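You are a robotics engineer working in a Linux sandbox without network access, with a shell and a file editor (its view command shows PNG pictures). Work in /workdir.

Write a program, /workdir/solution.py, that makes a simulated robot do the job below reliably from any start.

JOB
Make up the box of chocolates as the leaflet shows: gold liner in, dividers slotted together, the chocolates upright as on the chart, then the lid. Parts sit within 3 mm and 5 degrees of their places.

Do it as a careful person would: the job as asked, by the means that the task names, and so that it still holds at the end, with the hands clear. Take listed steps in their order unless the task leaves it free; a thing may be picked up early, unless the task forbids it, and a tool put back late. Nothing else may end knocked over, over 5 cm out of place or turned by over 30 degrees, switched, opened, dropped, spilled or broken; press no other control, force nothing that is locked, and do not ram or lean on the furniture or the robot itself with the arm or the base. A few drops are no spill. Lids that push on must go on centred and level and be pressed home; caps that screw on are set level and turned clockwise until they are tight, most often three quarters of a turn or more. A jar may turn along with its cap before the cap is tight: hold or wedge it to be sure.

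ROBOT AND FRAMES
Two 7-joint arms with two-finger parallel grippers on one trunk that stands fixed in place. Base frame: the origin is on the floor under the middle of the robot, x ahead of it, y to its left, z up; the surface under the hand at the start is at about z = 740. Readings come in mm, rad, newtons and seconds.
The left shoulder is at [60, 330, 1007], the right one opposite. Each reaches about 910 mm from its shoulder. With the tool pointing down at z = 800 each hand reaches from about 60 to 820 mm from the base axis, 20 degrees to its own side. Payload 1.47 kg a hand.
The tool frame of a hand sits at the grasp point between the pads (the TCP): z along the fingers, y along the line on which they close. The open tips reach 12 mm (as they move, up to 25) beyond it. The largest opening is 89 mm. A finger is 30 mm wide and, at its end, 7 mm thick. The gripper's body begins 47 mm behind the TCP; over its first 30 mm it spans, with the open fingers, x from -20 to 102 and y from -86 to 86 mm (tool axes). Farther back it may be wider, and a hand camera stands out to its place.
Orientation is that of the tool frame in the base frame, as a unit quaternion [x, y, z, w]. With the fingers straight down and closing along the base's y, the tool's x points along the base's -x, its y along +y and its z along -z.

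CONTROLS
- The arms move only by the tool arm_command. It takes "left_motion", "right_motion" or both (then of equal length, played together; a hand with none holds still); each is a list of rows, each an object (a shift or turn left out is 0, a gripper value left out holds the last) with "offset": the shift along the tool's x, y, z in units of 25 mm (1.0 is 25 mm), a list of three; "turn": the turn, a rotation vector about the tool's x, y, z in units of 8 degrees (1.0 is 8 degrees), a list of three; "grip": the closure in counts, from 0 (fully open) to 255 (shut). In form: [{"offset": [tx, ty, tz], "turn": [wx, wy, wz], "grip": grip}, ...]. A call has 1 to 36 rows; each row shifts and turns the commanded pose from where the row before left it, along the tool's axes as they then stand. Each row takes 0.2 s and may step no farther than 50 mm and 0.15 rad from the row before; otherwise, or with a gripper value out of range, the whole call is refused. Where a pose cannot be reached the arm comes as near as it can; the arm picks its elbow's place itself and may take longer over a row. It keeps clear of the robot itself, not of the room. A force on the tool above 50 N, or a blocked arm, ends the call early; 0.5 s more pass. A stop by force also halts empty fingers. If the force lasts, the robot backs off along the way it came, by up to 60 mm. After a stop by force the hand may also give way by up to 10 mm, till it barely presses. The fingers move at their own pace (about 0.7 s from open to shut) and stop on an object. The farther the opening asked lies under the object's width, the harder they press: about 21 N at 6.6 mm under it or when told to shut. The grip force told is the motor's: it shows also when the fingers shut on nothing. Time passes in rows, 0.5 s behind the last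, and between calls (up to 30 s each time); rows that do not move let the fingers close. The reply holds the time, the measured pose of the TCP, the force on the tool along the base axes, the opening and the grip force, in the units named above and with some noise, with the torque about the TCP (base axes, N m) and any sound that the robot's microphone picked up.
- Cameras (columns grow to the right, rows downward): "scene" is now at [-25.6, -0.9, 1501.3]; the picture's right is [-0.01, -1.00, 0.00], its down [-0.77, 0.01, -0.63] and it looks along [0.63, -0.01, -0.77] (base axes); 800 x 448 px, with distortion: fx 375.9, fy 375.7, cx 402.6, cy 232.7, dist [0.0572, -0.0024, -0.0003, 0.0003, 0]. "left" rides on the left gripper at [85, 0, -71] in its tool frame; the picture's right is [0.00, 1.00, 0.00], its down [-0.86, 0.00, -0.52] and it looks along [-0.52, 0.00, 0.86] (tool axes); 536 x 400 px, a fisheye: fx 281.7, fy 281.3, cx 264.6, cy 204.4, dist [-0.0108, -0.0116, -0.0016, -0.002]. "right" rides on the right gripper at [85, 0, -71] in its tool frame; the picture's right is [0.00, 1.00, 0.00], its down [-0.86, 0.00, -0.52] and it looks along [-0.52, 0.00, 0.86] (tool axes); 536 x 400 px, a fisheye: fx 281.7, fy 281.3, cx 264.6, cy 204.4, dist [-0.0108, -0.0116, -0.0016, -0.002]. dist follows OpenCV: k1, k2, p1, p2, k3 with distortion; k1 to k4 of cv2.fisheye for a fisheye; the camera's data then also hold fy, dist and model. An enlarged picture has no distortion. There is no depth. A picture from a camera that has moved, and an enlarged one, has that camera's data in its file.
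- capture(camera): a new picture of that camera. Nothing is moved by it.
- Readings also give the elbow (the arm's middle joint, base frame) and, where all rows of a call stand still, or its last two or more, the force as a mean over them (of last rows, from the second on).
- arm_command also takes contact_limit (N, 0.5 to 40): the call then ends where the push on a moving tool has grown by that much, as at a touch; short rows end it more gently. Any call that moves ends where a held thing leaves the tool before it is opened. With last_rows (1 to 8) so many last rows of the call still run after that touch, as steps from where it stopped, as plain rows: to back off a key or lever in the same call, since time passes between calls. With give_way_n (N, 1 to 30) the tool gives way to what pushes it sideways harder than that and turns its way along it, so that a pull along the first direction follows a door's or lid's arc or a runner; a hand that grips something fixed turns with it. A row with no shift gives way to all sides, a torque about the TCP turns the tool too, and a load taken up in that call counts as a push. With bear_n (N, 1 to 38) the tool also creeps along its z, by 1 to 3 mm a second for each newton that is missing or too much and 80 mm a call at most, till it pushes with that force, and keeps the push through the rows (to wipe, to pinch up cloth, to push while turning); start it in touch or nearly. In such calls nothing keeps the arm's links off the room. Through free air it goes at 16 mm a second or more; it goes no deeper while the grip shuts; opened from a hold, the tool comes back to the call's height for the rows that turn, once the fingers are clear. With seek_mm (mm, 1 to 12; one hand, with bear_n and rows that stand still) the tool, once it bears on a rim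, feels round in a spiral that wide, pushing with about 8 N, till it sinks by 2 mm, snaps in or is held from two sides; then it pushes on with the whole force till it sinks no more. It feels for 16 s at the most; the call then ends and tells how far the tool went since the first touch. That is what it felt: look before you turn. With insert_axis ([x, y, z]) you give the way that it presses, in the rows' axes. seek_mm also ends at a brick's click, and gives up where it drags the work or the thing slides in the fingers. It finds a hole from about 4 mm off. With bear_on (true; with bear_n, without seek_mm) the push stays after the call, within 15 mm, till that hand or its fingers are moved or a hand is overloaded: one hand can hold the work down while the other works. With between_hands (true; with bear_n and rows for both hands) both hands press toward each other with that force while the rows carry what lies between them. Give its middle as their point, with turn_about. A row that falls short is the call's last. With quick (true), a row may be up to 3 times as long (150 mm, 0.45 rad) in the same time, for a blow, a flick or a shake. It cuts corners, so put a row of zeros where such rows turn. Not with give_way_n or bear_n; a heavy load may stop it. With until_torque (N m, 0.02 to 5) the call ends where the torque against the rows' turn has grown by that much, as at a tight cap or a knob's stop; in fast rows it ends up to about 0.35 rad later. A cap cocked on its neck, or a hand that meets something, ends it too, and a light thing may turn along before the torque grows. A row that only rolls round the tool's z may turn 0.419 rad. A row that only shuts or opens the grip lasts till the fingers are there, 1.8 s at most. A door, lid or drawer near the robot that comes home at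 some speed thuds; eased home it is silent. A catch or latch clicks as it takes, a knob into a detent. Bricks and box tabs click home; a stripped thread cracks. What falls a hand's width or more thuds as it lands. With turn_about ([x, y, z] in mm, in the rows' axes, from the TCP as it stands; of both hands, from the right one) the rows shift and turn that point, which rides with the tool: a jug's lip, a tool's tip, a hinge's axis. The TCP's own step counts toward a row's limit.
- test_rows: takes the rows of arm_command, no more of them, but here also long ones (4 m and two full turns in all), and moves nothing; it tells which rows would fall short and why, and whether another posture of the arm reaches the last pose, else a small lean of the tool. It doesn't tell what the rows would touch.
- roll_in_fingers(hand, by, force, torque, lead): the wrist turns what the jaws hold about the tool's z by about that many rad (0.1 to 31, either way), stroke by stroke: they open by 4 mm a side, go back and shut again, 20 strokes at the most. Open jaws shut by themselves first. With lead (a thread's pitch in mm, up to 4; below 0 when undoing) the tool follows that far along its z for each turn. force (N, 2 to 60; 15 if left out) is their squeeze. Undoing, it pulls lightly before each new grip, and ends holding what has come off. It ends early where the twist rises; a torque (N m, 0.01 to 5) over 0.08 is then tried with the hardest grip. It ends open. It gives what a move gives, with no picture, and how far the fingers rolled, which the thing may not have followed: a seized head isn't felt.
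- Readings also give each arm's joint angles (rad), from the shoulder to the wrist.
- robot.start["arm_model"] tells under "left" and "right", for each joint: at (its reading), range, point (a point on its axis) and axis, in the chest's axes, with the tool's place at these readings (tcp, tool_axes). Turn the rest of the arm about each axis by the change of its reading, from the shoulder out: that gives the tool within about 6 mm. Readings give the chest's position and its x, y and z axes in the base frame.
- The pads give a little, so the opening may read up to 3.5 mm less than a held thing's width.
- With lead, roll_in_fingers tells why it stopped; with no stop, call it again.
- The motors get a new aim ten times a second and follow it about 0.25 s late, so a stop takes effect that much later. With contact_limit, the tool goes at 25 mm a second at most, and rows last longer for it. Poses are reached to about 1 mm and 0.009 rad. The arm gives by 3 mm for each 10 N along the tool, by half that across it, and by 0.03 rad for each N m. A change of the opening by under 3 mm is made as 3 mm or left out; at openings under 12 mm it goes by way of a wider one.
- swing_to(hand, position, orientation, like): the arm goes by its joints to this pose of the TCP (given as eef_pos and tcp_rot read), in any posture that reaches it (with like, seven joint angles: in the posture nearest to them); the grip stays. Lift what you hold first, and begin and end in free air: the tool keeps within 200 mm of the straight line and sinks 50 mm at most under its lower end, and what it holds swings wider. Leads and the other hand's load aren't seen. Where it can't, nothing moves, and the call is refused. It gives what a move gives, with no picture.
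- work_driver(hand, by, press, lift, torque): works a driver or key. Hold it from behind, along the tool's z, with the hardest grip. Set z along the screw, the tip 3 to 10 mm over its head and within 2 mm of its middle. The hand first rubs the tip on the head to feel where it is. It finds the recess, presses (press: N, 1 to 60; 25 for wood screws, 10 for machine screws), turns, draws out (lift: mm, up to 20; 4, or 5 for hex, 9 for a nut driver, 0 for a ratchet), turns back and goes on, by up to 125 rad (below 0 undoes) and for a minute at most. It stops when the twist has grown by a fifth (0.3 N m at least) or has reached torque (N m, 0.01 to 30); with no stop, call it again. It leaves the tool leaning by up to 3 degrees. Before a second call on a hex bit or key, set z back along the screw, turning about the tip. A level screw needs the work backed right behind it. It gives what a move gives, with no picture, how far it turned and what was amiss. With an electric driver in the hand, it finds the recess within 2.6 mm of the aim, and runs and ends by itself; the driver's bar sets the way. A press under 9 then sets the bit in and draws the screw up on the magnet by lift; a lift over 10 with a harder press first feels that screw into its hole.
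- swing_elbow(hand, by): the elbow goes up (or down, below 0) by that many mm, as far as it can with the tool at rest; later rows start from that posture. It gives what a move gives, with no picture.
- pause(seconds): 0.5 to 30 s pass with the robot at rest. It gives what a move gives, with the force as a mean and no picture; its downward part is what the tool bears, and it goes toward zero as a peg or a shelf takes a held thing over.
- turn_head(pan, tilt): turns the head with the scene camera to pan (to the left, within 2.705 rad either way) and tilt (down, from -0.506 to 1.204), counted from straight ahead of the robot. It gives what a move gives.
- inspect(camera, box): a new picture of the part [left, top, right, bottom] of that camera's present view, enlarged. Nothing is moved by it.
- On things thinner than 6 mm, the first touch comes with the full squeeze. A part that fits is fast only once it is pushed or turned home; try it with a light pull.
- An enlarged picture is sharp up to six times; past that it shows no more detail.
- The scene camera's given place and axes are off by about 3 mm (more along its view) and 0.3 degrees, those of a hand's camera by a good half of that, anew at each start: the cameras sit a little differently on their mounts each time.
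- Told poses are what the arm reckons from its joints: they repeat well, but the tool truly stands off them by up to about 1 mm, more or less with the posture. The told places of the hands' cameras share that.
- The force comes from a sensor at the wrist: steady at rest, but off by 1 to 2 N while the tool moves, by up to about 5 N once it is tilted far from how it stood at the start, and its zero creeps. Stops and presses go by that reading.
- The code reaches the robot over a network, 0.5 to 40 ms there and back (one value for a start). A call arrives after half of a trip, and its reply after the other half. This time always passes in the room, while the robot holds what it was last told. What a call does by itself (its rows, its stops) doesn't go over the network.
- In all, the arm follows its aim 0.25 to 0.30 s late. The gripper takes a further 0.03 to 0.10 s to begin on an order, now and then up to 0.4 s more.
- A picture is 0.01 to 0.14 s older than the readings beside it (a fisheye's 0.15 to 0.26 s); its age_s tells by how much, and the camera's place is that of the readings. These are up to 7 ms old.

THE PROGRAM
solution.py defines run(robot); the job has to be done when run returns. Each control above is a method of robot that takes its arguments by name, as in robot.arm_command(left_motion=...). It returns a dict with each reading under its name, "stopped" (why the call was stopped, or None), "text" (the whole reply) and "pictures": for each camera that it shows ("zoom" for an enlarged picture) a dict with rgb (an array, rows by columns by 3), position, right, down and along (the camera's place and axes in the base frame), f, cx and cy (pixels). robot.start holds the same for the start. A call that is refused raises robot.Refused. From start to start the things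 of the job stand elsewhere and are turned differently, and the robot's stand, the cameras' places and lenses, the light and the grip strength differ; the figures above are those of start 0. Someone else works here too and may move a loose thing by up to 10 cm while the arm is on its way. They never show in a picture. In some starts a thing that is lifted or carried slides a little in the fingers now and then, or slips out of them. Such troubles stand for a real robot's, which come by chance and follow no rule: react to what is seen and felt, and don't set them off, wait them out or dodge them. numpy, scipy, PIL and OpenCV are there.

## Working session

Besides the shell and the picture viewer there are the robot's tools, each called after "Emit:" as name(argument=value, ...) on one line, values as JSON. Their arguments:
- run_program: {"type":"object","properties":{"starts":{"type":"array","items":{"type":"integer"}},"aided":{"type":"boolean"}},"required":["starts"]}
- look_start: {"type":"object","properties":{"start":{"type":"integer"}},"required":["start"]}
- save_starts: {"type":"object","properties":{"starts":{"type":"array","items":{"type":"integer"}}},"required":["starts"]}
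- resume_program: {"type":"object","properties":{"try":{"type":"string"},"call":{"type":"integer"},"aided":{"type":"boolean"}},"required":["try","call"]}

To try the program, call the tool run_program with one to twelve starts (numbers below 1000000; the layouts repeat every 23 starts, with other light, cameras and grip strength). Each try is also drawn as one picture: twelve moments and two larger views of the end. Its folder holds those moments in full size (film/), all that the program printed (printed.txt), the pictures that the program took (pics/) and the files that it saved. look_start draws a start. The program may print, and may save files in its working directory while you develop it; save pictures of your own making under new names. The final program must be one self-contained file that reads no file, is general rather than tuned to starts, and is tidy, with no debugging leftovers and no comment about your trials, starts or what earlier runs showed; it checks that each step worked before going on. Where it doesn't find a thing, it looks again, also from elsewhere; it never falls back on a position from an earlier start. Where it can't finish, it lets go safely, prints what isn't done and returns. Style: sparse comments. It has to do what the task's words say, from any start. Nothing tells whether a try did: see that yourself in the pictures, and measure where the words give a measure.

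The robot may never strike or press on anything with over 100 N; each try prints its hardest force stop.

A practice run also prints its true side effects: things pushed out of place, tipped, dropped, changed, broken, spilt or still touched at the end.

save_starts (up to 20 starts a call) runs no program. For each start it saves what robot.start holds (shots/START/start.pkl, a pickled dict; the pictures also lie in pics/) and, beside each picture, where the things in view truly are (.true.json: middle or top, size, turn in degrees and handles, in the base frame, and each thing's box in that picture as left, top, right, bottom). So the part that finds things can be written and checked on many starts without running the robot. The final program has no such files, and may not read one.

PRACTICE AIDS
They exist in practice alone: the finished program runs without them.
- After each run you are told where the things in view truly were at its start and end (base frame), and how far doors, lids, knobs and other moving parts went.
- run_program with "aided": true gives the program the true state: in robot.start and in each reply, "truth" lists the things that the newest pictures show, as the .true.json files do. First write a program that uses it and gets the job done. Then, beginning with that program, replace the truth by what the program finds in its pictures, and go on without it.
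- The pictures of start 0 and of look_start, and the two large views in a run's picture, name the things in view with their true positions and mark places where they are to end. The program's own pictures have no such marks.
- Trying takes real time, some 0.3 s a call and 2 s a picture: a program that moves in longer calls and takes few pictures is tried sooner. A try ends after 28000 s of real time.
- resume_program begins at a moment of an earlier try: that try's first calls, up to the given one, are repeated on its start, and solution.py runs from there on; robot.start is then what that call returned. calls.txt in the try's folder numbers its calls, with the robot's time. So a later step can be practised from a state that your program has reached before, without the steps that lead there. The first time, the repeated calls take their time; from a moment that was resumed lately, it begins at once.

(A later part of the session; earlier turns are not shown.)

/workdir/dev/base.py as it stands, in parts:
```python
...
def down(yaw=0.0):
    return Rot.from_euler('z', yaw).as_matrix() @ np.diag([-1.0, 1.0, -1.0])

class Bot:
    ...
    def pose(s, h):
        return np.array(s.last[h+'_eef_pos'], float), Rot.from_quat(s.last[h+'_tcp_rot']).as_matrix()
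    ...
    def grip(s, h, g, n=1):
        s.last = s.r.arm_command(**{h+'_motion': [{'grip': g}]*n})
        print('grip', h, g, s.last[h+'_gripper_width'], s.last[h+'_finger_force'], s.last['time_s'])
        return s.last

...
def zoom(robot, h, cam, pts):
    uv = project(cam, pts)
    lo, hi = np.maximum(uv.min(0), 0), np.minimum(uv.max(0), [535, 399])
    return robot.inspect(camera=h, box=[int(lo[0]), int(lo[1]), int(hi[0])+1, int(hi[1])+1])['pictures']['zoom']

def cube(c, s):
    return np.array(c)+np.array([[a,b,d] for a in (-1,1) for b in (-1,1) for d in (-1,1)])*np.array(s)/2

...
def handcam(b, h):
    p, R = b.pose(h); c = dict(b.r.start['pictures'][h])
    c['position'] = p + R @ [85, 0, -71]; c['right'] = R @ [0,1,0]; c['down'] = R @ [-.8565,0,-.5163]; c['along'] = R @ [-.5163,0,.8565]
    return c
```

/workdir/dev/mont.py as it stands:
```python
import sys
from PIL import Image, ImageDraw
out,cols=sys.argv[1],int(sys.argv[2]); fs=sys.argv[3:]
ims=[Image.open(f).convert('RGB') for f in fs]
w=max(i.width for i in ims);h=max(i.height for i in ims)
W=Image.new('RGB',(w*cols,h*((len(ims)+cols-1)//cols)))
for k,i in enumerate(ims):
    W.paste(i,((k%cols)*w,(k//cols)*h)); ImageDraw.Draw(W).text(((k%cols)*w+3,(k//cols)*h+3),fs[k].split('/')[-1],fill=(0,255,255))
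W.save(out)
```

```bash
cd /workdir/runs/006_start3; cut -c1-150 log.txt; ls pics/*zoom.png | tr '\n' ' '; cd /workdir; F=($(ls runs/006_start3/pics/*zoom.png)); python3 dev/mont.py dev/m1.png 3 ${F[@]:0:9};  python3 dev/mont.py dev/m2.png 3 ${F[@]:9:9}; python3 dev/mont.py dev/m3.png 3 ${F[@]:18:12}
```

```text
move right [ 400 -330  900] err [0.  0.2 0.6] [ 0.004 -0.002  0.002] t 1.6 F [0.1, 0.1, 0.5] w 88.8 None []
move left [400 400 900] err [-0.2 -0.4 -1.2] [-0.002  0.002  0.002] t 3.9 F [0.1, -0.1, 0.0] w 88.8 None []
grip right 0 88.8 0.0 4.9
grip right 100 54.0 0.0 6.0
grip right 170 30.0 0.1 7.2
grip right 215 14.0 0.1 8.4
grip right 250 2.0 0.1 9.6
[0.2, 0, 0] [399.6, -330.1, 900.0] [0.0, 1.0, 0.0, 0.001] [1.107, -0.702, -1.033, 2.555, -0.672, 1.1, -2.597] 10.4
[0.2, 0, 0] [399.7, -330.1, 900.0] [0.0, 1.0, 0.0, 0.001] [1.107, -0.702, -1.033, 2.555, -0.672, 1.1, -2.597] 11.2
[0.2, 0, 0] [399.7, -330.1, 900.1] [0.0, 1.0, 0.0, 0.001] [1.107, -0.702, -1.033, 2.555, -0.672, 1.1, -2.597] 11.9
[0.5, 0, 0] [398.5, -330.1, 900.0] [0.0, 1.0, 0.0, 0.0] [1.103, -0.705, -1.03, 2.559, -0.674, 1.101, -2.595] 12.7
[-0.2, 0, 0] [398.7, -330.1, 900.1] [0.0, 1.0, 0.0, 0.001] [1.105, -0.705, -1.03, 2.559, -0.674, 1.101, -2.595] 13.5
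[-0.2, 0, 0] [398.7, -330.1, 900.0] [0.0, 1.0, 0.0, 0.001] [1.105, -0.705, -1.03, 2.559, -0.674, 1.101, -2.595] 14.2
[-0.5, 0, 0] [399.7, -330.1, 900.1] [0.0, 1.0, 0.0, 0.001] [1.107, -0.702, -1.033, 2.555, -0.672, 1.1, -2.597] 15.0
[0, 0.3, 0] [399.6, -330.0, 900.0] [0.0, 1.0, 0.0, 0.001] [1.107, -0.702, -1.033, 2.555, -0.672, 1.1, -2.597] 15.8
[0, 0.3, 0] [399.7, -330.0, 900.0] [0.0, 1.0, 0.0, 0.001] [1.107, -0.702, -1.033, 2.555, -0.672, 1.1, -2.597] 16.5
[0, -0.3, 0] [399.7, -330.0, 900.0] [0.0, 1.0, 0.0, 0.001] [1.107, -0.702, -1.033, 2.555, -0.672, 1.1, -2.597] 17.3
[0, -0.3, 0] [399.7, -330.0, 900.0] [0.0, 1.0, 0.0, 0.001] [1.107, -0.702, -1.033, 2.555, -0.672, 1.1, -2.597] 18.0
[0, 0, 0.3] [399.6, -330.0, 900.0] [0.0, 1.0, 0.0, 0.001] [1.107, -0.702, -1.033, 2.555, -0.672, 1.1, -2.597] 18.8
[0, 0, 0.3] [399.7, -330.0, 900.1] [0.0, 1.0, 0.0, 0.001] [1.107, -0.702, -1.033, 2.555, -0.672, 1.1, -2.597] 19.6
[0, 0, -0.3] [399.6, -330.0, 900.0] [0.0, 1.0, 0.0, 0.001] [1.107, -0.702, -1.033, 2.555, -0.672, 1.1, -2.597] 20.3
[0, 0, 0] [399.6, -330.0, 900.0] [0.0, 1.0, 0.0, 0.001] [1.107, -0.702, -1.033, 2.555, -0.672, 1.1, -2.597] 21.1
[0, 0, 0] [399.6, -330.0, 900.0] [0.0, 1.0, 0.0, 0.001] [1.107, -0.702, -1.033, 2.555, -0.672, 1.1, -2.597] 21.9
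[0, 2, 0] [399.8, -328.3, 899.9] [0.0, 1.0, 0.0, 0.001] [1.112, -0.698, -1.031, 2.555, -0.67, 1.098, -2.594] 22.6
[0, -2, 0] [399.7, -330.2, 900.2] [0.0, 1.0, 0.0, 0.0] [1.107, -0.702, -1.033, 2.555, -0.672, 1.098, -2.597] 23.4
[2, 0, 0] [397.4, -330.0, 899.8] [0.0, 1.0, 0.0, 0.001] [1.1, -0.709, -1.026, 2.562, -0.674, 1.101, -2.595] 24.1
[-2, 0, 0] [399.9, -330.2, 899.9] [0.0, 1.0, 0.0, 0.001] [1.107, -0.7, -1.033, 2.555, -0.672, 1.098, -2.597] 24.9
0.1 [399.7, -330.2, 899.9] [0.0, 1.0, 0.0, 0.001] [1.107, -0.702, -1.033, 2.557, -0.672, 1.098, -2.597] 25.7
0.1 [399.8, -330.2, 899.9] [0.0, 1.0, 0.0, 0.001] [1.107, -0.702, -1.033, 2.557, -0.672, 1.098, -2.597] 26.4
0.1 [399.7, -330.2, 899.9] [0.0, 1.0, 0.0, 0.001] [1.107, -0.702, -1.033, 2.557, -0.672, 1.098, -2.597] 27.2
0.3 [399.7, -330.2, 899.9] [0.004, 1.0, 0.0, 0.001] [1.105, -0.7, -1.031, 2.557, -0.67, 1.098, -2.59] 28.0
-0.1 [399.8, -330.2, 899.9] [0.004, 1.0, 0.0, 0.001] [1.105, -0.7, -1.031, 2.557, -0.67, 1.098, -2.59] 28.7
-0.1 [399.8, -330.2, 899.9] [0.004, 1.0, 0.0, 0.001] [1.105, -0.7, -1.031, 2.557, -0.67, 1.098, -2.59] 29.5
-0.3 [399.7, -330.1, 899.9] [0.0, 1.0, 0.0, 0.0] [1.107, -0.702, -1.033, 2.557, -0.672, 1.098, -2.597] 30.3
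1 [399.8, -330.2, 899.9] [0.009, 1.0, 0.0, 0.001] [1.103, -0.698, -1.03, 2.557, -0.668, 1.096, -2.583] 31.0
-1 [399.7, -330.2, 899.8] [0.002, 1.0, 0.0, 0.0] [1.105, -0.7, -1.031, 2.557, -0.67, 1.098, -2.594] 31.8
grip right 0 88.8 0.1 33.2
move right [ 560 -330  815] err [ 0.1  0.1 -0.2] [0.    0.006 0.002] t 34.8 F [-0.1, 0.2, -0.1] w 88.8 None []
move right [ 560 -230  815] err [ 0.2 -0.6  0.4] [ 0.    -0.006 -0.004] t 36.1 F [0.2, 0.1, -0.1] w 88.8 None []
move right [ 740 -330  850] err [ 0.2  2.  -0.9] [-0.002  0.     0.008] t 38.0 F [0.0, -0.2, 0.0] w 88.8 None []
move right [ 730 -330  850] err [-0.2 -0.4  0.5] [ 0.0028  0.     -0.0057] t 41.1 F [-0.2, -0.2, 0.3] w 88.8 None []
move right [ 680 -330  850] err [ 0.3 -0.8  0.9] [-0.002 -0.    -0.   ] t 44.1 F [0.1, 0.1, 0.0] w 88.8 None []
move right [585 -70 830] err [0.  0.2 0.8] [-0.002 -0.     0.002] t 46.1 F [0.0, 0.0, 0.0] w 88.8 None []
move right [585 -70 830] err [-0.6  0.9 -0.4] [ 0.0057  0.     -0.    ] t 49.1 F [0.3, 0.4, -0.3] w 88.8 None []
move right [585 -70 830] err [-0.1  0.1 -0.1] [-0.004  0.004  0.   ] t 52.1 F [0.0, 0.3, 0.2] w 88.8 None []
move right [ 400 -330  900] err [-0.3 -0.8 -2.7] [ 0.006 -0.006  0.002] t 54.6 F [-0.1, 0.2, -0.1] w 88.8 None []
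move left [737 180 840] err [-0.1  0.8  1.3] [ 0.002 -0.002 -0.004] t 58.5 F [0.2, 0.1, -0.1] w 88.8 None []
move left [716 180 810] err [-0.5 -1.3 -1. ] [ 0.      0.0028 -0.0028] t 62.3 F [0.0, 0.2, 0.1] w 88.8 None []
move left [660 180 840] err [ 0.1 -0.5 -0.1] [ 0.002 -0.004  0.004] t 65.3 F [0.2, 0.2, 0.1] w 88.8 None []
move left [600 180 850] err [ 8.7  1.7 -1.2] [-0.0141  0.0061 -0.4827] t 69.9 F [0.2, 0.2, 0.3] w 88.8 None []
move left [569 177 800] err [38.8  6.2 47.6] [-0.0141  0.0061 -0.4725] t 70.6 F [0.0, 0.2, 0.1] w 88.8 None []
move left [480 177 800] err [123.7   6.4  46.6] [-0.0222  0.004  -0.4642] t 71.5 F [0.2, 0.1, 0.0] w 88.8 None []
move left [423  40 810] err [177.5 141.9  35.8] [-0.0303  0.002  -0.456 ] t 72.3 F [0.1, 0.1, 0.1] w 88.8 None []
move left [330  40 810] err [261.1 139.6  34.7] [-0.0383  0.     -0.4559] t 73.0 F [0.0, 0.4, 0.0] w 88.8 None []
pics/004_zoom.png pics/007_zoom.png pics/009_zoom.png pics/011_zoom.png pics/013_zoom.png pics/050_zoom.png pics/051_zoom.png pics/052_zoom.png pics/054_zoom.png pics/056_zoom.png pics/057_zoom.png pics/060_zoom.png pics/061_zoom.png pics/063_zoom.png pics/064_zoom.png pics/067_zoom.png pics/069_zoom.png pics/072_zoom.png pics/076_zoom.png pics/077_zoom.png pics/079_zoom.png pics/080_zoom.png pics/083_zoom.png pics/084_zoom.png pics/088_zoom.png pics/089_zoom.png pics/091_zoom.png pics/092_zoom.png pics/094_zoom.png pics/096_zoom.png 
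```

View /workdir/dev/m1.png

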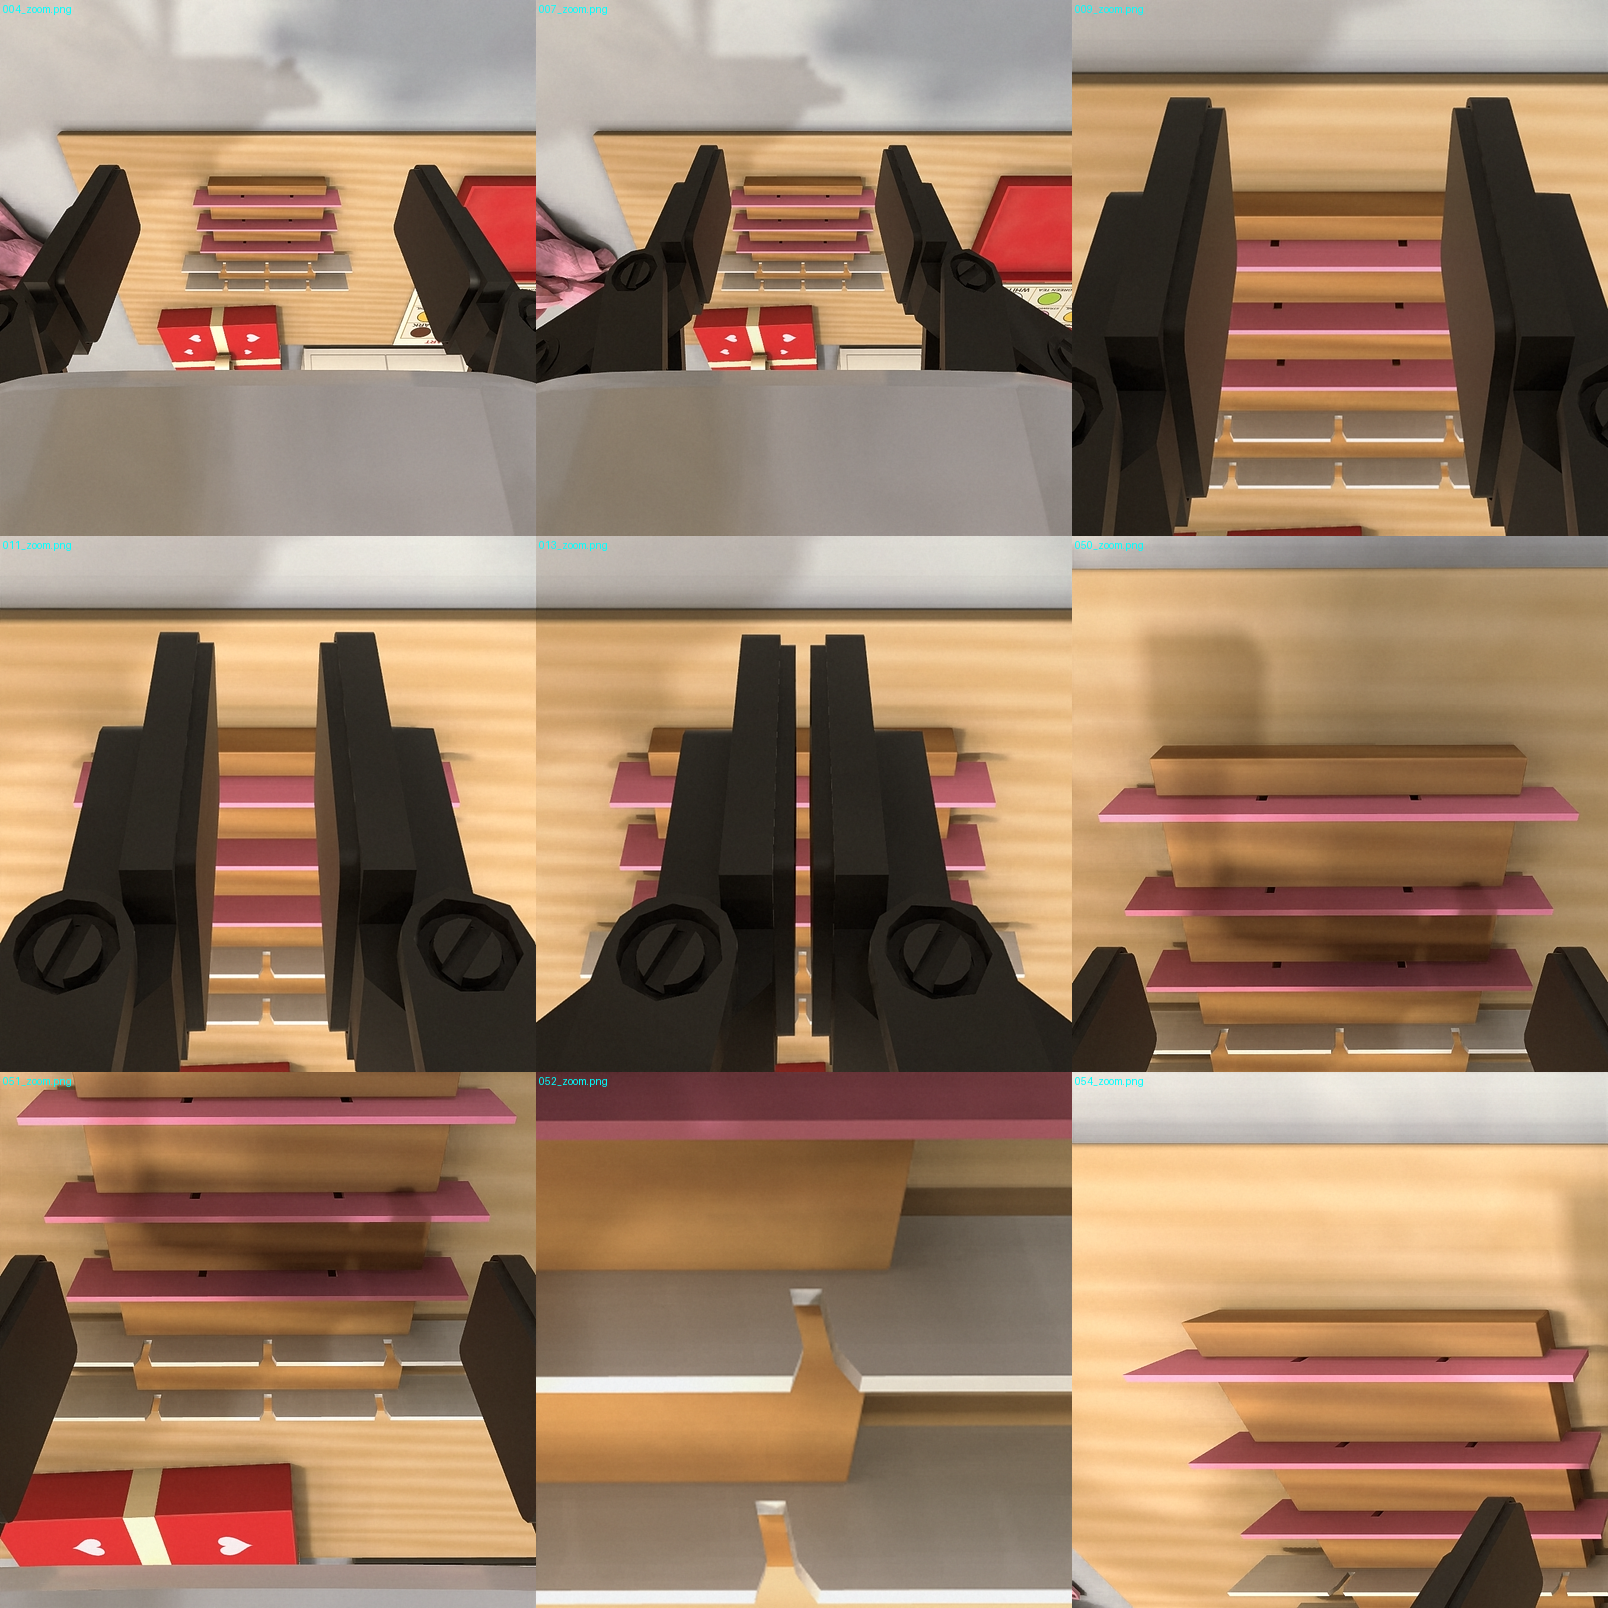

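View /workdir/dev/m2.png

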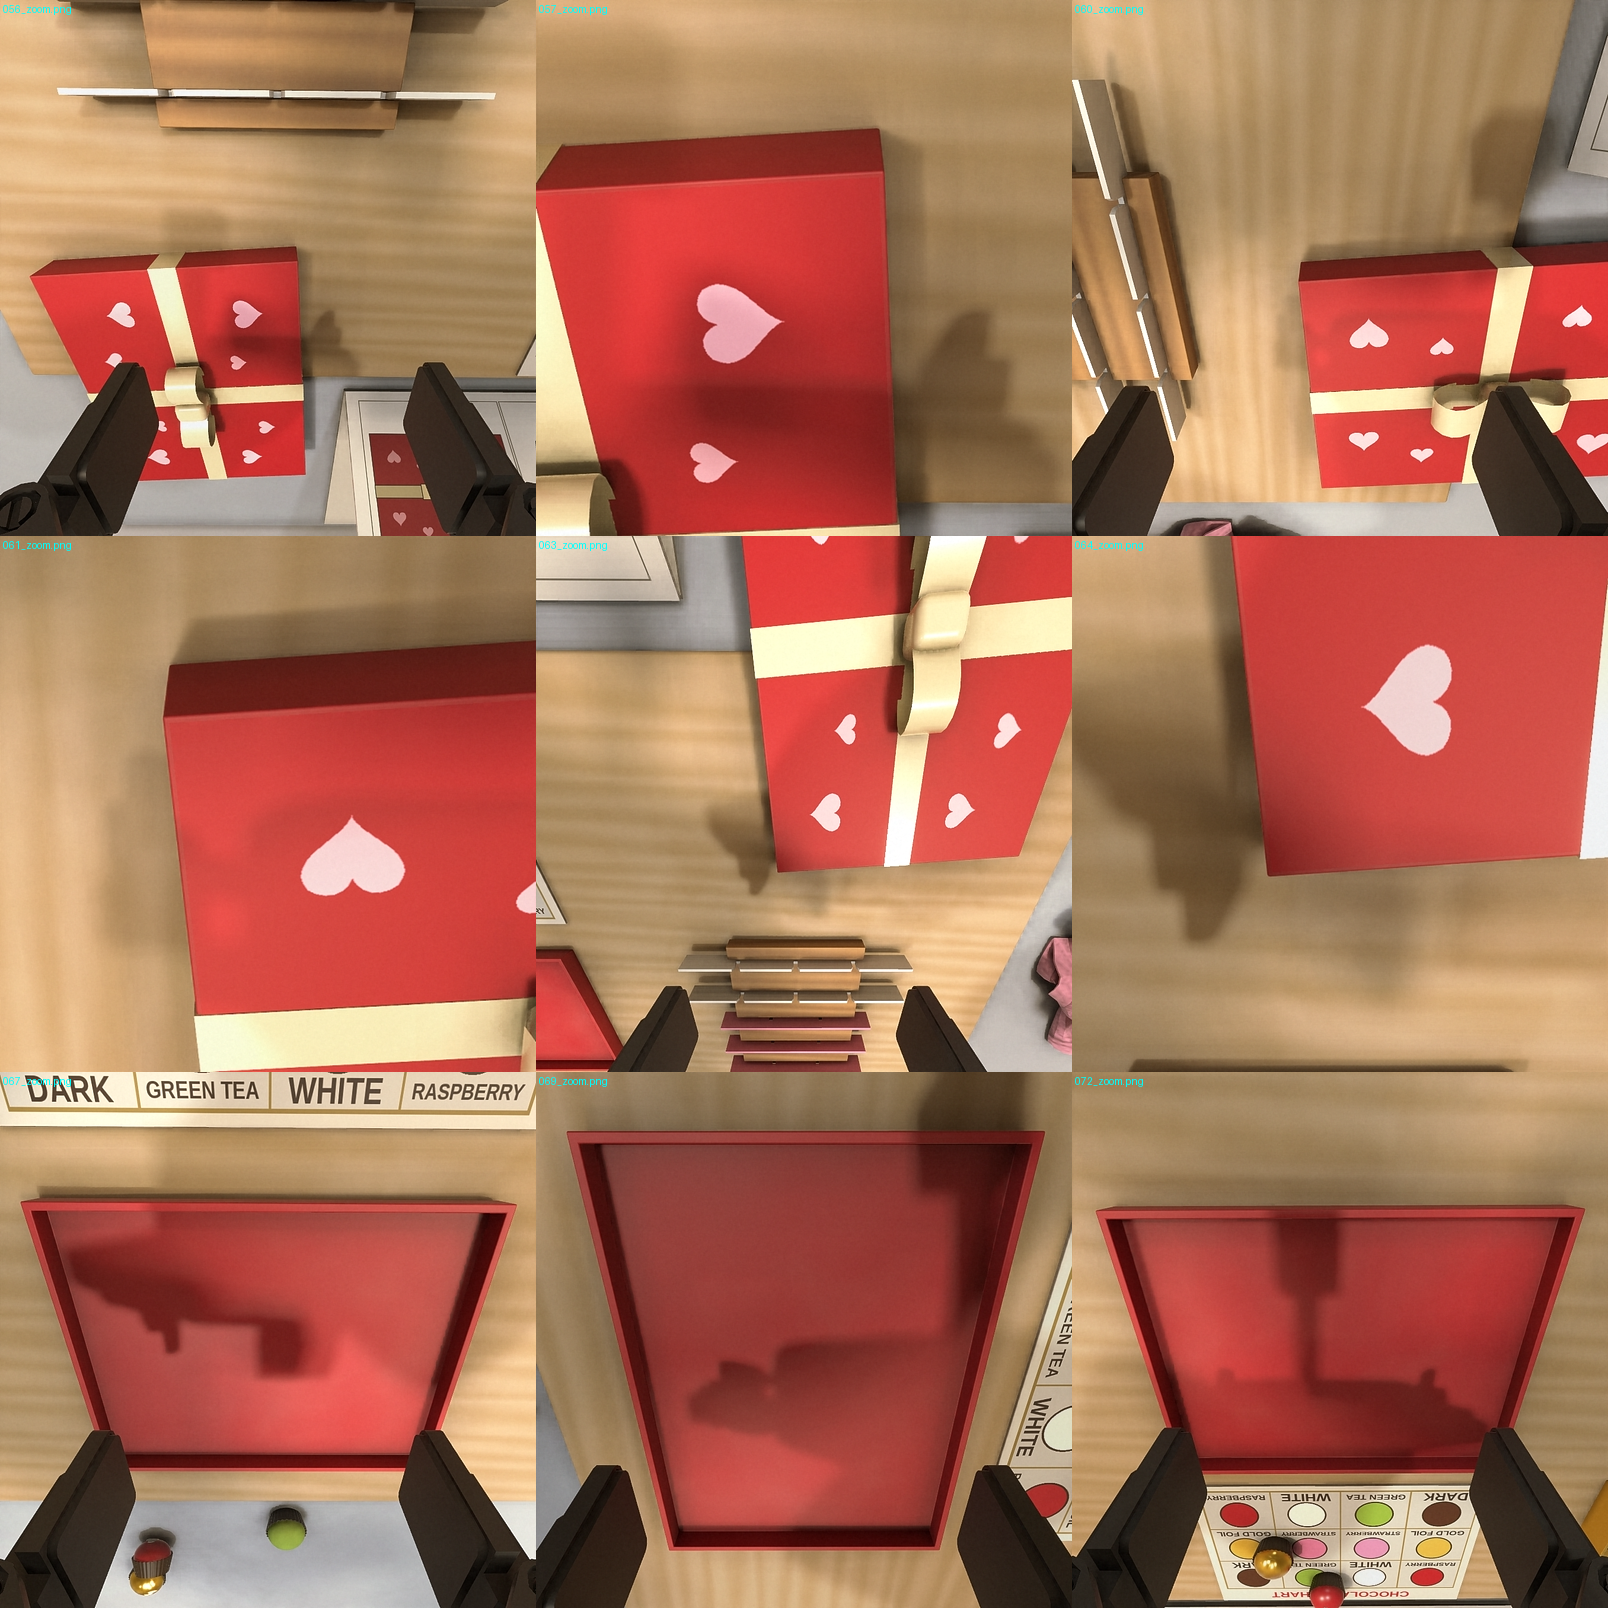

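View /workdir/dev/m3.png

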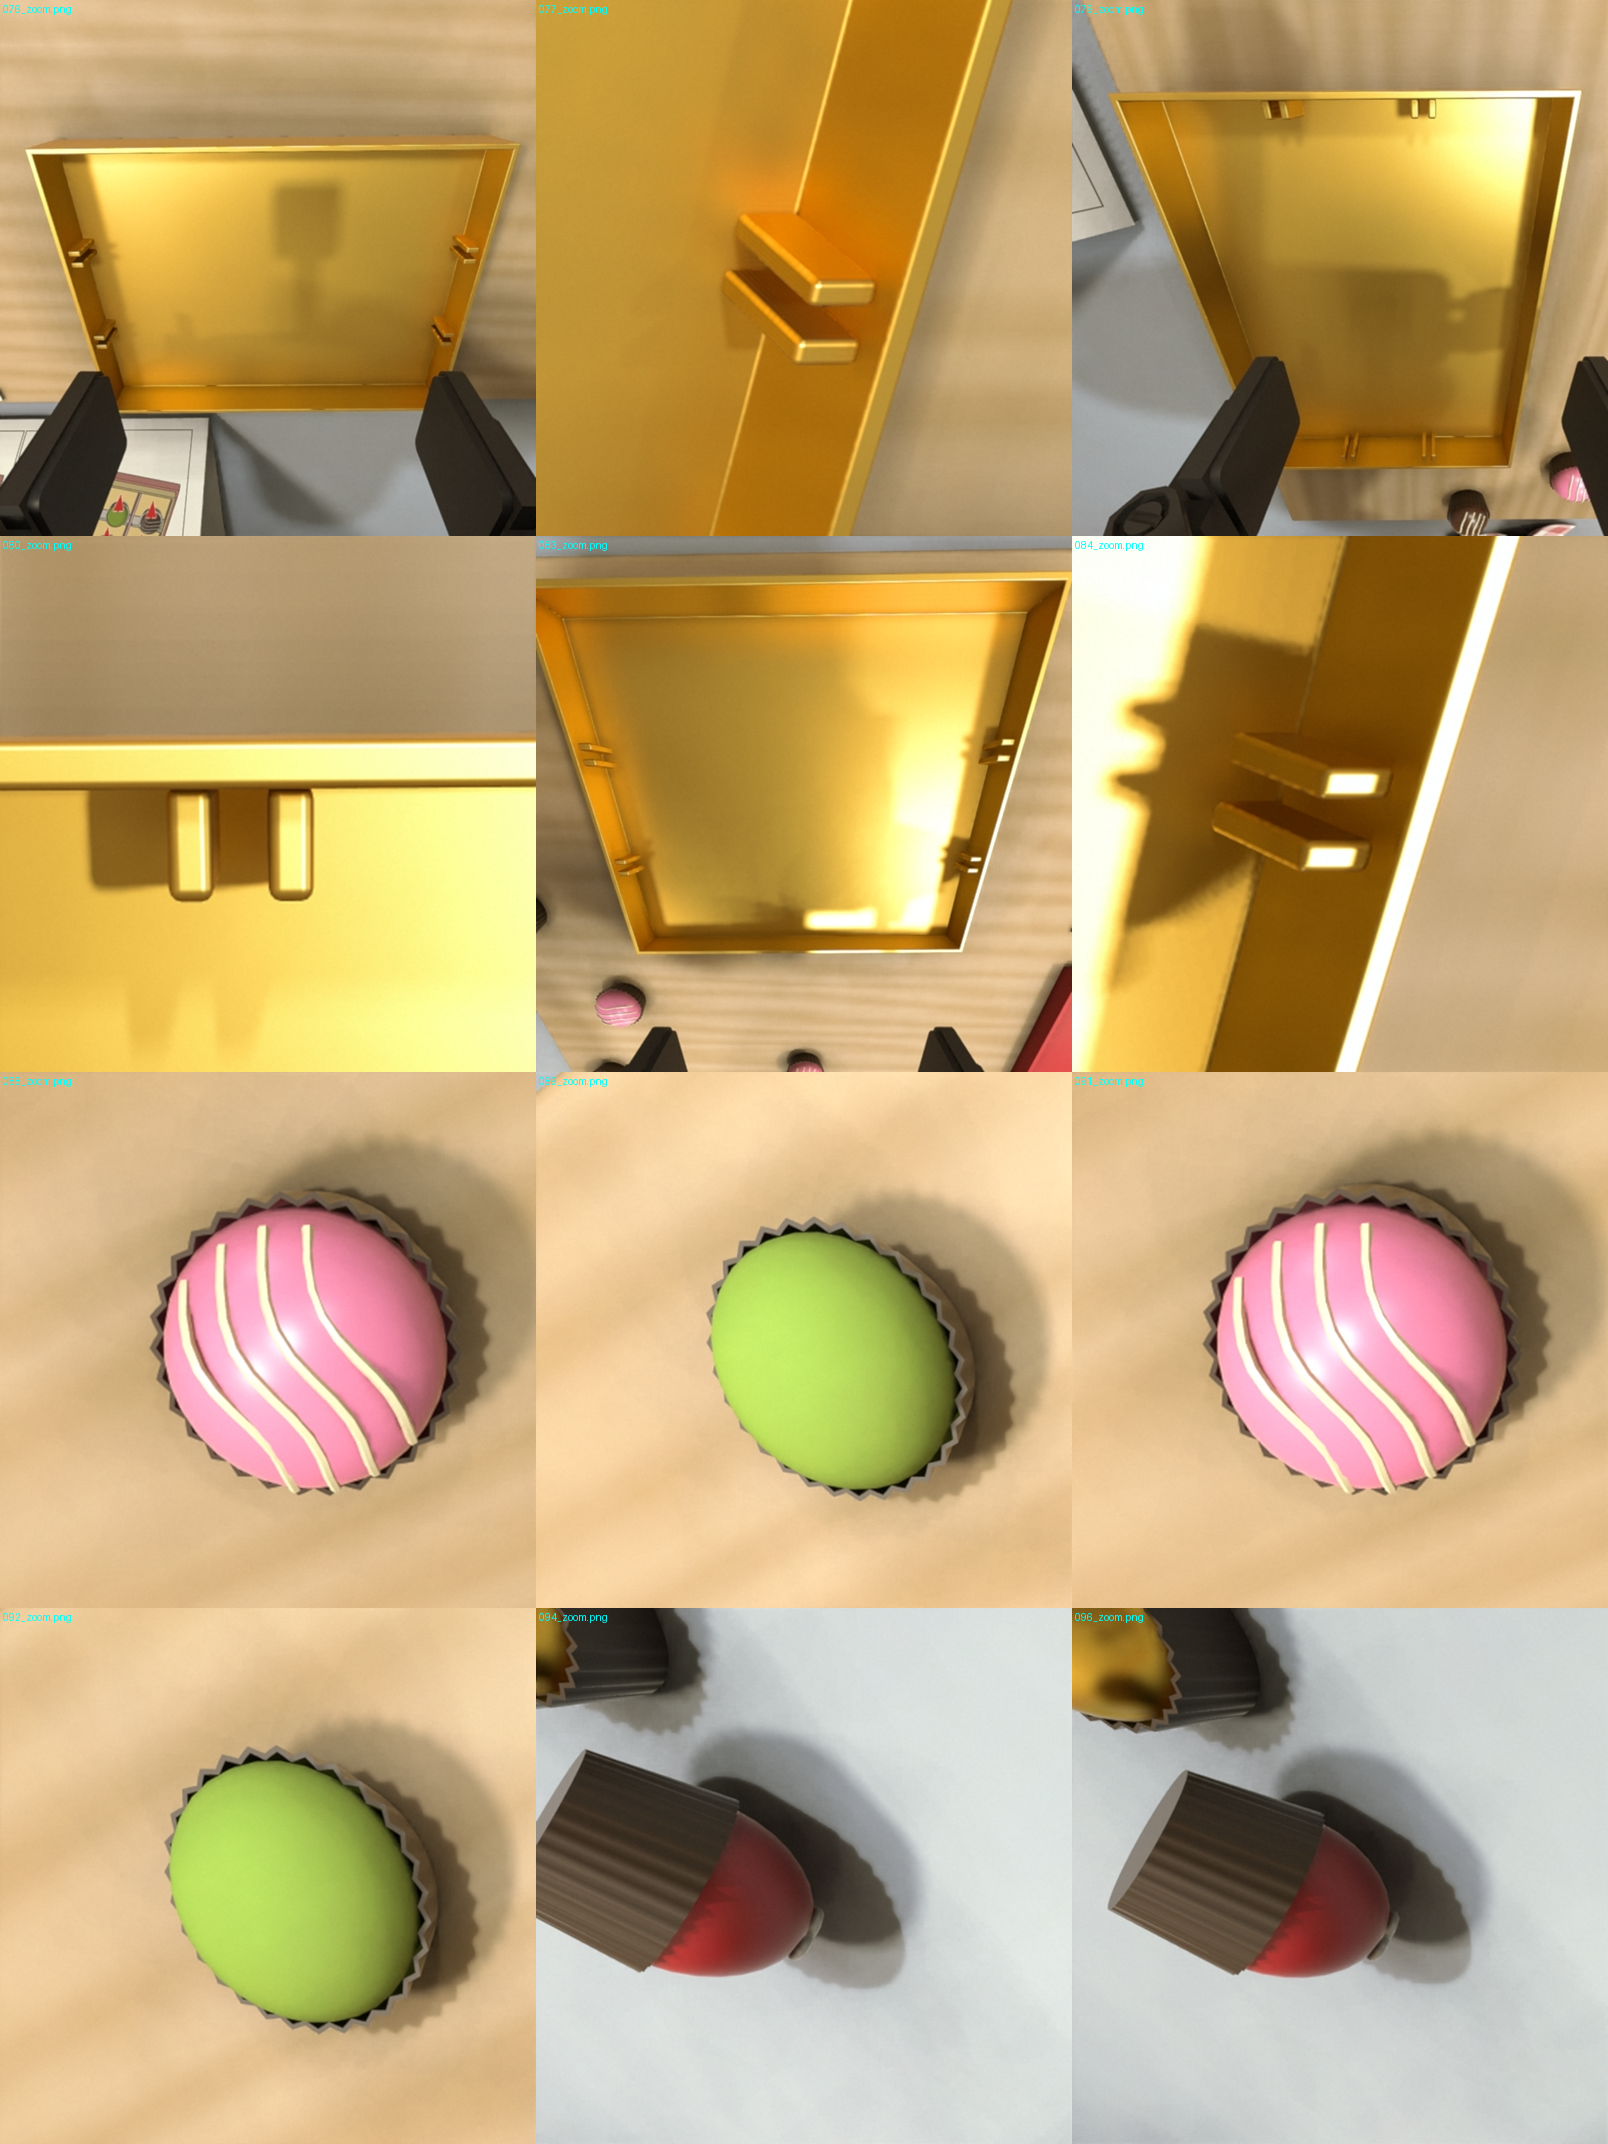

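```bash
cd /workdir
cat > dev/base2.py <<'E'

class Bot2(Bot):
    def __init__(s, robot):
        super().__init__(robot); s.cmd = {h: s.pose(h) for h in ('left','right')}
    def rows(s, h, p, R, step=40., n=None):
        p0, R0 = s.cmd[h]; p = np.array(p, float)
        rv = Rot.from_matrix(R0.T @ R).as_rotvec()
        if n is None:
            n = int(max(1, np.ceil(np.linalg.norm(p-p0)/step), np.ceil(np.linalg.norm(rv)/0.14)))
        out = []; Rc = R0
        for i in range(n):
            out.append({'offset': (Rc.T @ (p-p0)/n/25).tolist(), 'turn': (np.degrees(rv)/n/8).tolist()})
            Rc = Rc @ Rot.from_rotvec(rv/n).as_matrix()
        s.cmd[h] = (p, R)
        return out
    def move(s, h, p, R, **kw):
        r = super().move(h, p, R, **kw)
        if r['stopped']:
            print(r['text'].split('\n')[0], '|', r['text'].split('\n')[-1]); s.cmd[h] = s.pose(h)
        return r
E
cat > dev/e4.py <<'E'
def run(robot):
    import sys
    sys.stdout = open('log.txt','w')
    b = Bot2(robot)
    Z = lambda h, c, s: zoom(robot, h, handcam(b, h), cube(c, s))
    b.move('left', [400,400,900], down(0))
    b.move('right', [400,-200,800], down(0), grip=255)
    rs = np.random.RandomState(0)
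    out=[]
    for step in (1.5, 3, 6):
      for i in range(8):
        d = rs.uniform(-.5,.5,2); a = rs.uniform(-.006,.006)
        p = np.array([400+d[0], -200+d[1], 800+(step if i%2==0 else 0)])
        b.last = robot.arm_command(right_motion=b.rows('right', p, down(a)))
        c = robot.capture(camera='right')['pictures']['right']
        e = b.pose('right')[0]-p
        print(step, np.round(e,2), 'yaw err', round(-c['right'][0]-a,4), 'roll', c['right'][2], 'pitch', c['along'][0], np.round(c['position']-(p+down(a)@[85,0,-71]),2))
    for g in (255, 175, 100, 0):
        b.move('right', [400,-200,775], down(0), grip=g)
        b.grip('right', g)
        b.move('right', [400,-200,745], down(0), contact_limit=2, step=2)
        b.last = robot.pause(seconds=0.5); print(b.last['right_eef_pos'], b.last['right_contact_force'])
        p = b.cmd['right'][0]
        b.move('right', p+[0,0,3], down(0))
    b.move('right', [400,-200,850], down(0))
    b.move('right', [400,-400,900], down(0))
    # chocolate 569,177
    b.move('left', [569,177,850], down(0), grip=130)
    b.move('left', [569,177,748+8+24.5], down(0))
    Z('left', [569,177,758],[40,50,34])
    for g in (170,180,185,190,195,255):
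        b.grip('left', g)
    Z('left', [569,177,758],[40,50,34])
    for drop in (5,10,10,12):
        b.move('left', [569,177,748+8+24.5+drop], down(0))
        Z('left', [569,177,758],[40,50,34])
        b.grip('left', 165)
        Z('left', [569,177,758],[40,50,34])
        b.move('left', [569,177,748+8+24.5], down(0))
        b.grip('left', 190)
    b.grip('left',150)
    b.move('left', [569,177,850], down(0))
    sys.stdout.flush()
E
cat dev/base.py dev/base2.py dev/e4.py > solution.py
```

```text
(no output)
```

Emit:
run_program(starts=[3])

```text
start 3: the program ran to its end; ended at 74 s after 108 calls; force stops 0; side effects: none; picture: runs/007_start3/film.png
truly, at the start (base frame, mm): red box bottom middle [585.0, -70.0, 754.0], turned -90.0 degrees; gold liner middle [737.0, 180.0, 758.0], turned -90.0 degrees; long divider middle [620.0, -330.0, 762.0], turned -90.0 degrees; long divider middle [650.0, -330.0, 762.0], turned -90.0 degrees; short divider middle [530.0, -330.0, 762.0], turned -90.0 degrees; short divider middle [560.0, -330.0, 762.0], turned -90.0 degrees; short divider middle [590.0, -330.0, 762.0], turned -90.0 degrees; raspberry chocolate middle [423.0, 12.0, 753.0], turned 136.0 degrees; white chocolate middle [381.0, 217.0, 750.0], turned -146.0 degrees; green tea chocolate middle [513.0, 155.0, 758.0], turned -133.0 degrees; dark chocolate middle [560.0, 325.0, 758.0], turned -90.0 degrees; gold foil chocolate middle [390.0, 22.0, 750.0], turned -47.0 degrees; strawberry chocolate middle [569.0, 177.0, 758.0], turned -4.0 degrees; strawberry chocolate middle [631.0, 293.0, 758.0], turned -100.0 degrees; gold foil chocolate middle [737.0, -116.0, 760.0], turned -93.0 degrees; dark chocolate middle [691.0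, 332.0, 758.0], turned 69.0 degrees
truly, at the end (base frame, mm): red box bottom middle [585.0, -70.0, 754.0], turned -90.0 degrees; gold liner middle [737.0, 180.0, 758.0], turned -90.0 degrees; long divider middle [620.0, -330.0, 762.0], turned -90.0 degrees; long divider middle [650.0, -330.0, 762.0], turned -90.0 degrees; short divider middle [530.0, -330.0, 762.0], turned -90.0 degrees; short divider middle [560.0, -330.0, 762.0], turned -90.0 degrees; short divider middle [590.0, -330.0, 762.0], turned -90.0 degrees; raspberry chocolate middle [423.0, 12.0, 753.0], turned 136.0 degrees; white chocolate middle [381.0, 217.0, 750.0], turned -146.0 degrees; green tea chocolate middle [513.0, 155.0, 758.0], turned -133.0 degrees; dark chocolate middle [560.0, 325.0, 758.0], turned -90.0 degrees; gold foil chocolate middle [390.0, 22.0, 750.0], turned -47.0 degrees; strawberry chocolate middle [568.0, 176.0, 758.0], turned -11.0 degrees; strawberry chocolate middle [631.0, 293.0, 758.0], turned -100.0 degrees; gold foil chocolate middle [737.0, -116.0, 760.0], turned -93.0 degrees; dark chocolate middle [691.0, 332.0, 758.0], turned 69.0 degrees
```

```bash
cd /workdir/runs/007_start3; cut -c1-260 log.txt;  cd /workdir; F=($(ls runs/007_start3/pics/*zoom.png)); python3 dev/mont.py dev/m1.png 5 ${F[@]}; python3 -c "
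from PIL import Image
i=Image.open('dev/m1.png'); i.resize((i.width*6//10,i.height*6//10)).save('dev/m1.png')"
```

```text
move left [400 400 900] err [-0.1  0.4 -1. ] [-0.002 -0.002  0.002] t 2.3 F [-0.2, 0.3, 0.1] w 88.8 None []
move right [ 400 -200  800] err [-0.5 -0.4  0. ] [-0.004  0.006  0.   ] t 4.0 F [0.0, 0.2, -0.1] w 0.0 None []
1.5 [-0.45 -0.62  0.4 ] yaw err -0.0001 roll -0.0023 pitch 0.5158 [-0.95 -0.71  1.1 ]
1.5 [-0.34 -0.02  0.7 ] yaw err 0.0 roll -0.0023 pitch 0.5157 [-0.65 -0.17  1.5 ]
1.5 [ 0.06 -0.79 -0.2 ] yaw err -0.0045 roll -0.0024 pitch 0.5158 [-0.54 -0.52  1.1 ]
1.5 [-0.18 -0.69  0.6 ] yaw err 0.0013 roll -0.0026 pitch 0.5157 [-0.58 -0.66  1.6 ]
1.5 [ 0.03 -1.03  0.  ] yaw err -0.0031 roll -0.0024 pitch 0.5158 [-0.67 -0.86  1.  ]
1.5 [-0.79 -0.92  0.1 ] yaw err -0.0037 roll -0.0026 pitch 0.5152 [-1.09 -0.68  1.1 ]
1.5 [-0.08 -0.47  0.1 ] yaw err -0.0041 roll -0.0022 pitch 0.5161 [-0.68  0.02  1.1 ]
1.5 [-0.3   0.14  0.6 ] yaw err -0.0029 roll -0.0026 pitch 0.5156 [-0.6   0.32  1.7 ]
3 [-0.62 -0.24 -0.1 ] yaw err 0.005 roll -0.0023 pitch 0.5158 [-0.92 -1.1   0.9 ]
3 [-0.24 -0.32  0.5 ] yaw err 0.0016 roll -0.0024 pitch 0.5154 [-0.44 -0.71  1.4 ]
3 [-0.46 -0.47  0.5 ] yaw err 0.0016 roll -0.0017 pitch 0.516 [-0.86 -0.82  1.3 ]
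3 [-0.27 -0.82  0.2 ] yaw err -0.0003 roll -0.003 pitch 0.515 [-0.67 -1.1   1.3 ]
3 [ 0.09 -0.02  0.8 ] yaw err -0.0045 roll -0.0018 pitch 0.5164 [-0.61  0.44  1.6 ]
3 [-0.48 -1.06  0.8 ] yaw err 0.0018 roll -0.0029 pitch 0.5155 [-0.58 -1.12  1.5 ]
3 [-0.3  -0.56 -0.2 ] yaw err -0.0012 roll -0.0022 pitch 0.5163 [-0.8  -0.49  1.  ]
3 [-0.27 -0.81  0.6 ] yaw err 0.0056 roll -0.0026 pitch 0.5155 [-0.77 -1.39  1.9 ]
6 [-0.02  0.14 -0.3 ] yaw err 0.0004 roll -0.0023 pitch 0.5159 [-0.42 -0.19  0.5 ]
6 [-0.04 -0.19  0.1 ] yaw err 0.0058 roll -0.0027 pitch 0.5156 [-0.54 -0.69  1.2 ]
6 [-0.51 -0.56 -0.2 ] yaw err -0.0006 roll -0.0019 pitch 0.516 [-1.11 -0.51  0.7 ]
6 [-0.65 -0.77  0.8 ] yaw err 0.0038 roll -0.0027 pitch 0.5155 [-0.95 -1.13  1.7 ]
6 [-0.26 -0.31 -0.2 ] yaw err -0.0008 roll -0.0018 pitch 0.5161 [-0.76 -0.35  0.8 ]
6 [-0.64 -0.6  -0.4 ] yaw err 0.0028 roll -0.0032 pitch 0.515 [-0.74 -0.73  1.  ]
6 [-0.52 -0.2   0.5 ] yaw err -0.0031 roll -0.0017 pitch 0.5164 [-1.12 -0.15  1.5 ]
6 [-0.5  -0.18  0.7 ] yaw err 0.0013 roll -0.003 pitch 0.5155 [-1.   -0.41  1.8 ]
move right [ 400 -200  775] err [-0.2 -0.4  0.2] [-0.002  0.004  0.002] t 23.8 F [0.0, 0.0, 0.1] w 0.0 None []
grip right 255 0.0 16.9 24.5
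move right [ 400 -200  745] err [-0.9  0.  19.6] [-0.002  0.002  0.   ] t 26.5 F [0.0, 0.0, 0.9] w 0.0 stopped in row 7 (right hand): the force on the tool changed by as much as was asked; the commanded pose now lies on the row's line, as far along as the tool
time_s: 26.5 | stopped in row 7 (right hand): the force on the tool changed by as much as was asked; the commanded pose now lies on the row's line, as far along as the tool got
[399.1, -200.0, 764.6] [0.1, -0.2, 0.6]
move right [ 399.1 -200.   767.6] err [-0.3  0.3  0. ] [-0.002  0.002  0.002] t 28.3 F [0.0, -0.1, 0.0] w 0.0 None []
move right [ 400 -200  775] err [ 0.4 -0.4  0.2] [0. 0. 0.] t 29.0 F [0.2, -0.2, -0.2] w 28.0 None []
grip right 175 28.0 0.0 29.8
move right [ 400 -200  745] err [ 0.7 -0.8 20.4] [-0.002  0.     0.   ] t 31.7 F [0.4, 0.0, 0.6] w 28.0 stopped in row 7 (right hand): the force on the tool changed by as much as was asked; the commanded pose now lies on the row's line, as far along as the too
time_s: 31.7 | stopped in row 7 (right hand): the force on the tool changed by as much as was asked; the commanded pose now lies on the row's line, as far along as the tool got
[400.4, -200.7, 765.3] [0.3, 0.2, 0.4]
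move right [ 400.7 -200.8  768.4] err [-0.2 -0.1  0. ] [0.008 0.    0.002] t 33.5 F [0.2, 0.1, 0.1] w 28.0 None []
move right [ 400 -200  775] err [-0.1  0.3 -0.2] [0.008 0.    0.002] t 34.2 F [0.2, 0.1, -0.3] w 54.0 None []
grip right 100 54.0 0.0 35.0
move right [ 400 -200  745] err [ 0.   0.2 17.8] [0.006 0.    0.002] t 37.2 F [0.2, 0.1, 0.7] w 54.0 stopped in row 8 (right hand): the force on the tool changed by as much as was asked; the commanded pose now lies on the row's line, as far along as the tool g
time_s: 37.2 | stopped in row 8 (right hand): the force on the tool changed by as much as was asked; the commanded pose now lies on the row's line, as far along as the tool got
[399.9, -199.8, 762.8] [0.2, 0.0, 0.7]
move right [ 400.  -199.8  765.8] err [0.  0.2 0.2] [-0.002  0.     0.002] t 39.0 F [0.2, 0.1, -0.1] w 54.0 None []
move right [ 400 -200  775] err [-0.4  0.5 -0.5] [0.    0.    0.002] t 39.7 F [0.2, 0.0, 0.0] w 88.8 None []
grip right 0 88.8 0.1 40.5
move right [ 400 -200  745] err [-0.3  0.1  7.6] [0.    0.    0.002] t 43.7 F [-0.4, 0.3, 1.7] w 88.8 stopped in row 13 (right hand): the force on the tool changed by as much as was asked; the commanded pose now lies on the row's line, as far along as the tool
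time_s: 43.7 | stopped in row 13 (right hand): the force on the tool changed by as much as was asked; the commanded pose now lies on the row's line, as far along as the tool got
[399.6, -199.8, 752.6] [0.1, 0.1, 0.7]
move right [ 399.7 -199.9  755.6] err [-0.2 -0.1 -1. ] [-0.002  0.    -0.008] t 45.5 F [-0.2, 0.2, 0.1] w 88.8 None []
move right [ 400 -200  850] err [-0.3  0.5 -0.6] [ 0.    -0.002 -0.008] t 46.6 F [0.2, 0.0, -0.2] w 88.8 None []
move right [ 400 -400  900] err [-1.2 -0.1  0. ] [ 0.002  0.    -0.006] t 48.4 F [0.4, 0.5, -0.1] w 88.8 None []
move left [569 177 850] err [ 1.1 -0.2  0.3] [-0.004  0.     0.004] t 50.5 F [0.2, 0.6, 0.2] w 43.1 None []
move left [569.  177.  780.5] err [ 0.  -0.5 -0.1] [-0.004  0.     0.004] t 51.7 F [0.1, 0.3, 0.2] w 43.1 None []
grip left 170 29.1 0.1 52.6
grip left 180 26.9 0.2 54.0
grip left 185 26.9 5.6 54.7
grip left 190 26.9 8.8 56.0
grip left 195 26.9 13.3 56.8
grip left 255 26.3 22.7 58.1
move left [569.  177.  785.5] err [-0.4 -0.7  0.2] [-0.004  0.     0.004] t 58.9 F [0.1, 0.4, -0.1] w 26.3 None []
grip left 165 31.1 0.1 59.9
move left [569.  177.  780.5] err [ 0.2 -1.1  0.3] [-0.004  0.     0.004] t 60.7 F [0.0, 0.2, 0.1] w 31.1 None []
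grip left 190 26.3 9.4 61.6
move left [569.  177.  790.5] err [-0.3 -0.1  0.4] [-0.004  0.     0.002] t 62.4 F [-0.2, 0.2, -0.1] w 26.3 None []
grip left 165 30.8 0.1 63.4
move left [569.  177.  780.5] err [ 0.3 -0.5  0. ] [-0.004  0.002  0.004] t 64.2 F [0.2, 0.3, 0.2] w 30.8 None []
grip left 190 26.3 7.0 65.2
move left [569.  177.  790.5] err [-0.1 -0.2  0. ] [-0.004  0.002  0.004] t 65.9 F [0.1, 0.1, 0.1] w 26.3 None []
grip left 165 30.8 0.0 66.9
move left [569.  177.  780.5] err [-0.1 -0.8  0.7] [-0.004  0.002  0.002] t 67.7 F [0.0, 0.3, 0.1] w 30.8 None []
grip left 190 26.3 7.0 68.7
move left [569.  177.  792.5] err [-0.1 -0.6  0.5] [-0.004  0.002  0.004] t 69.4 F [0.1, 0.3, 0.0] w 26.3 None []
grip left 165 30.8 0.1 70.4
move left [569.  177.  780.5] err [ 0.4 -0.6  0.9] [-0.004  0.002  0.004] t 71.2 F [0.1, 0.2, 0.4] w 30.8 None []
grip left 190 26.3 7.4 72.2
grip left 150 36.7 0.0 73.1
move left [569 177 850] err [-0.8 -0.1  0.1] [-0.004  0.     0.004] t 74.1 F [-0.2, 0.3, -0.4] w 36.7 None []
```

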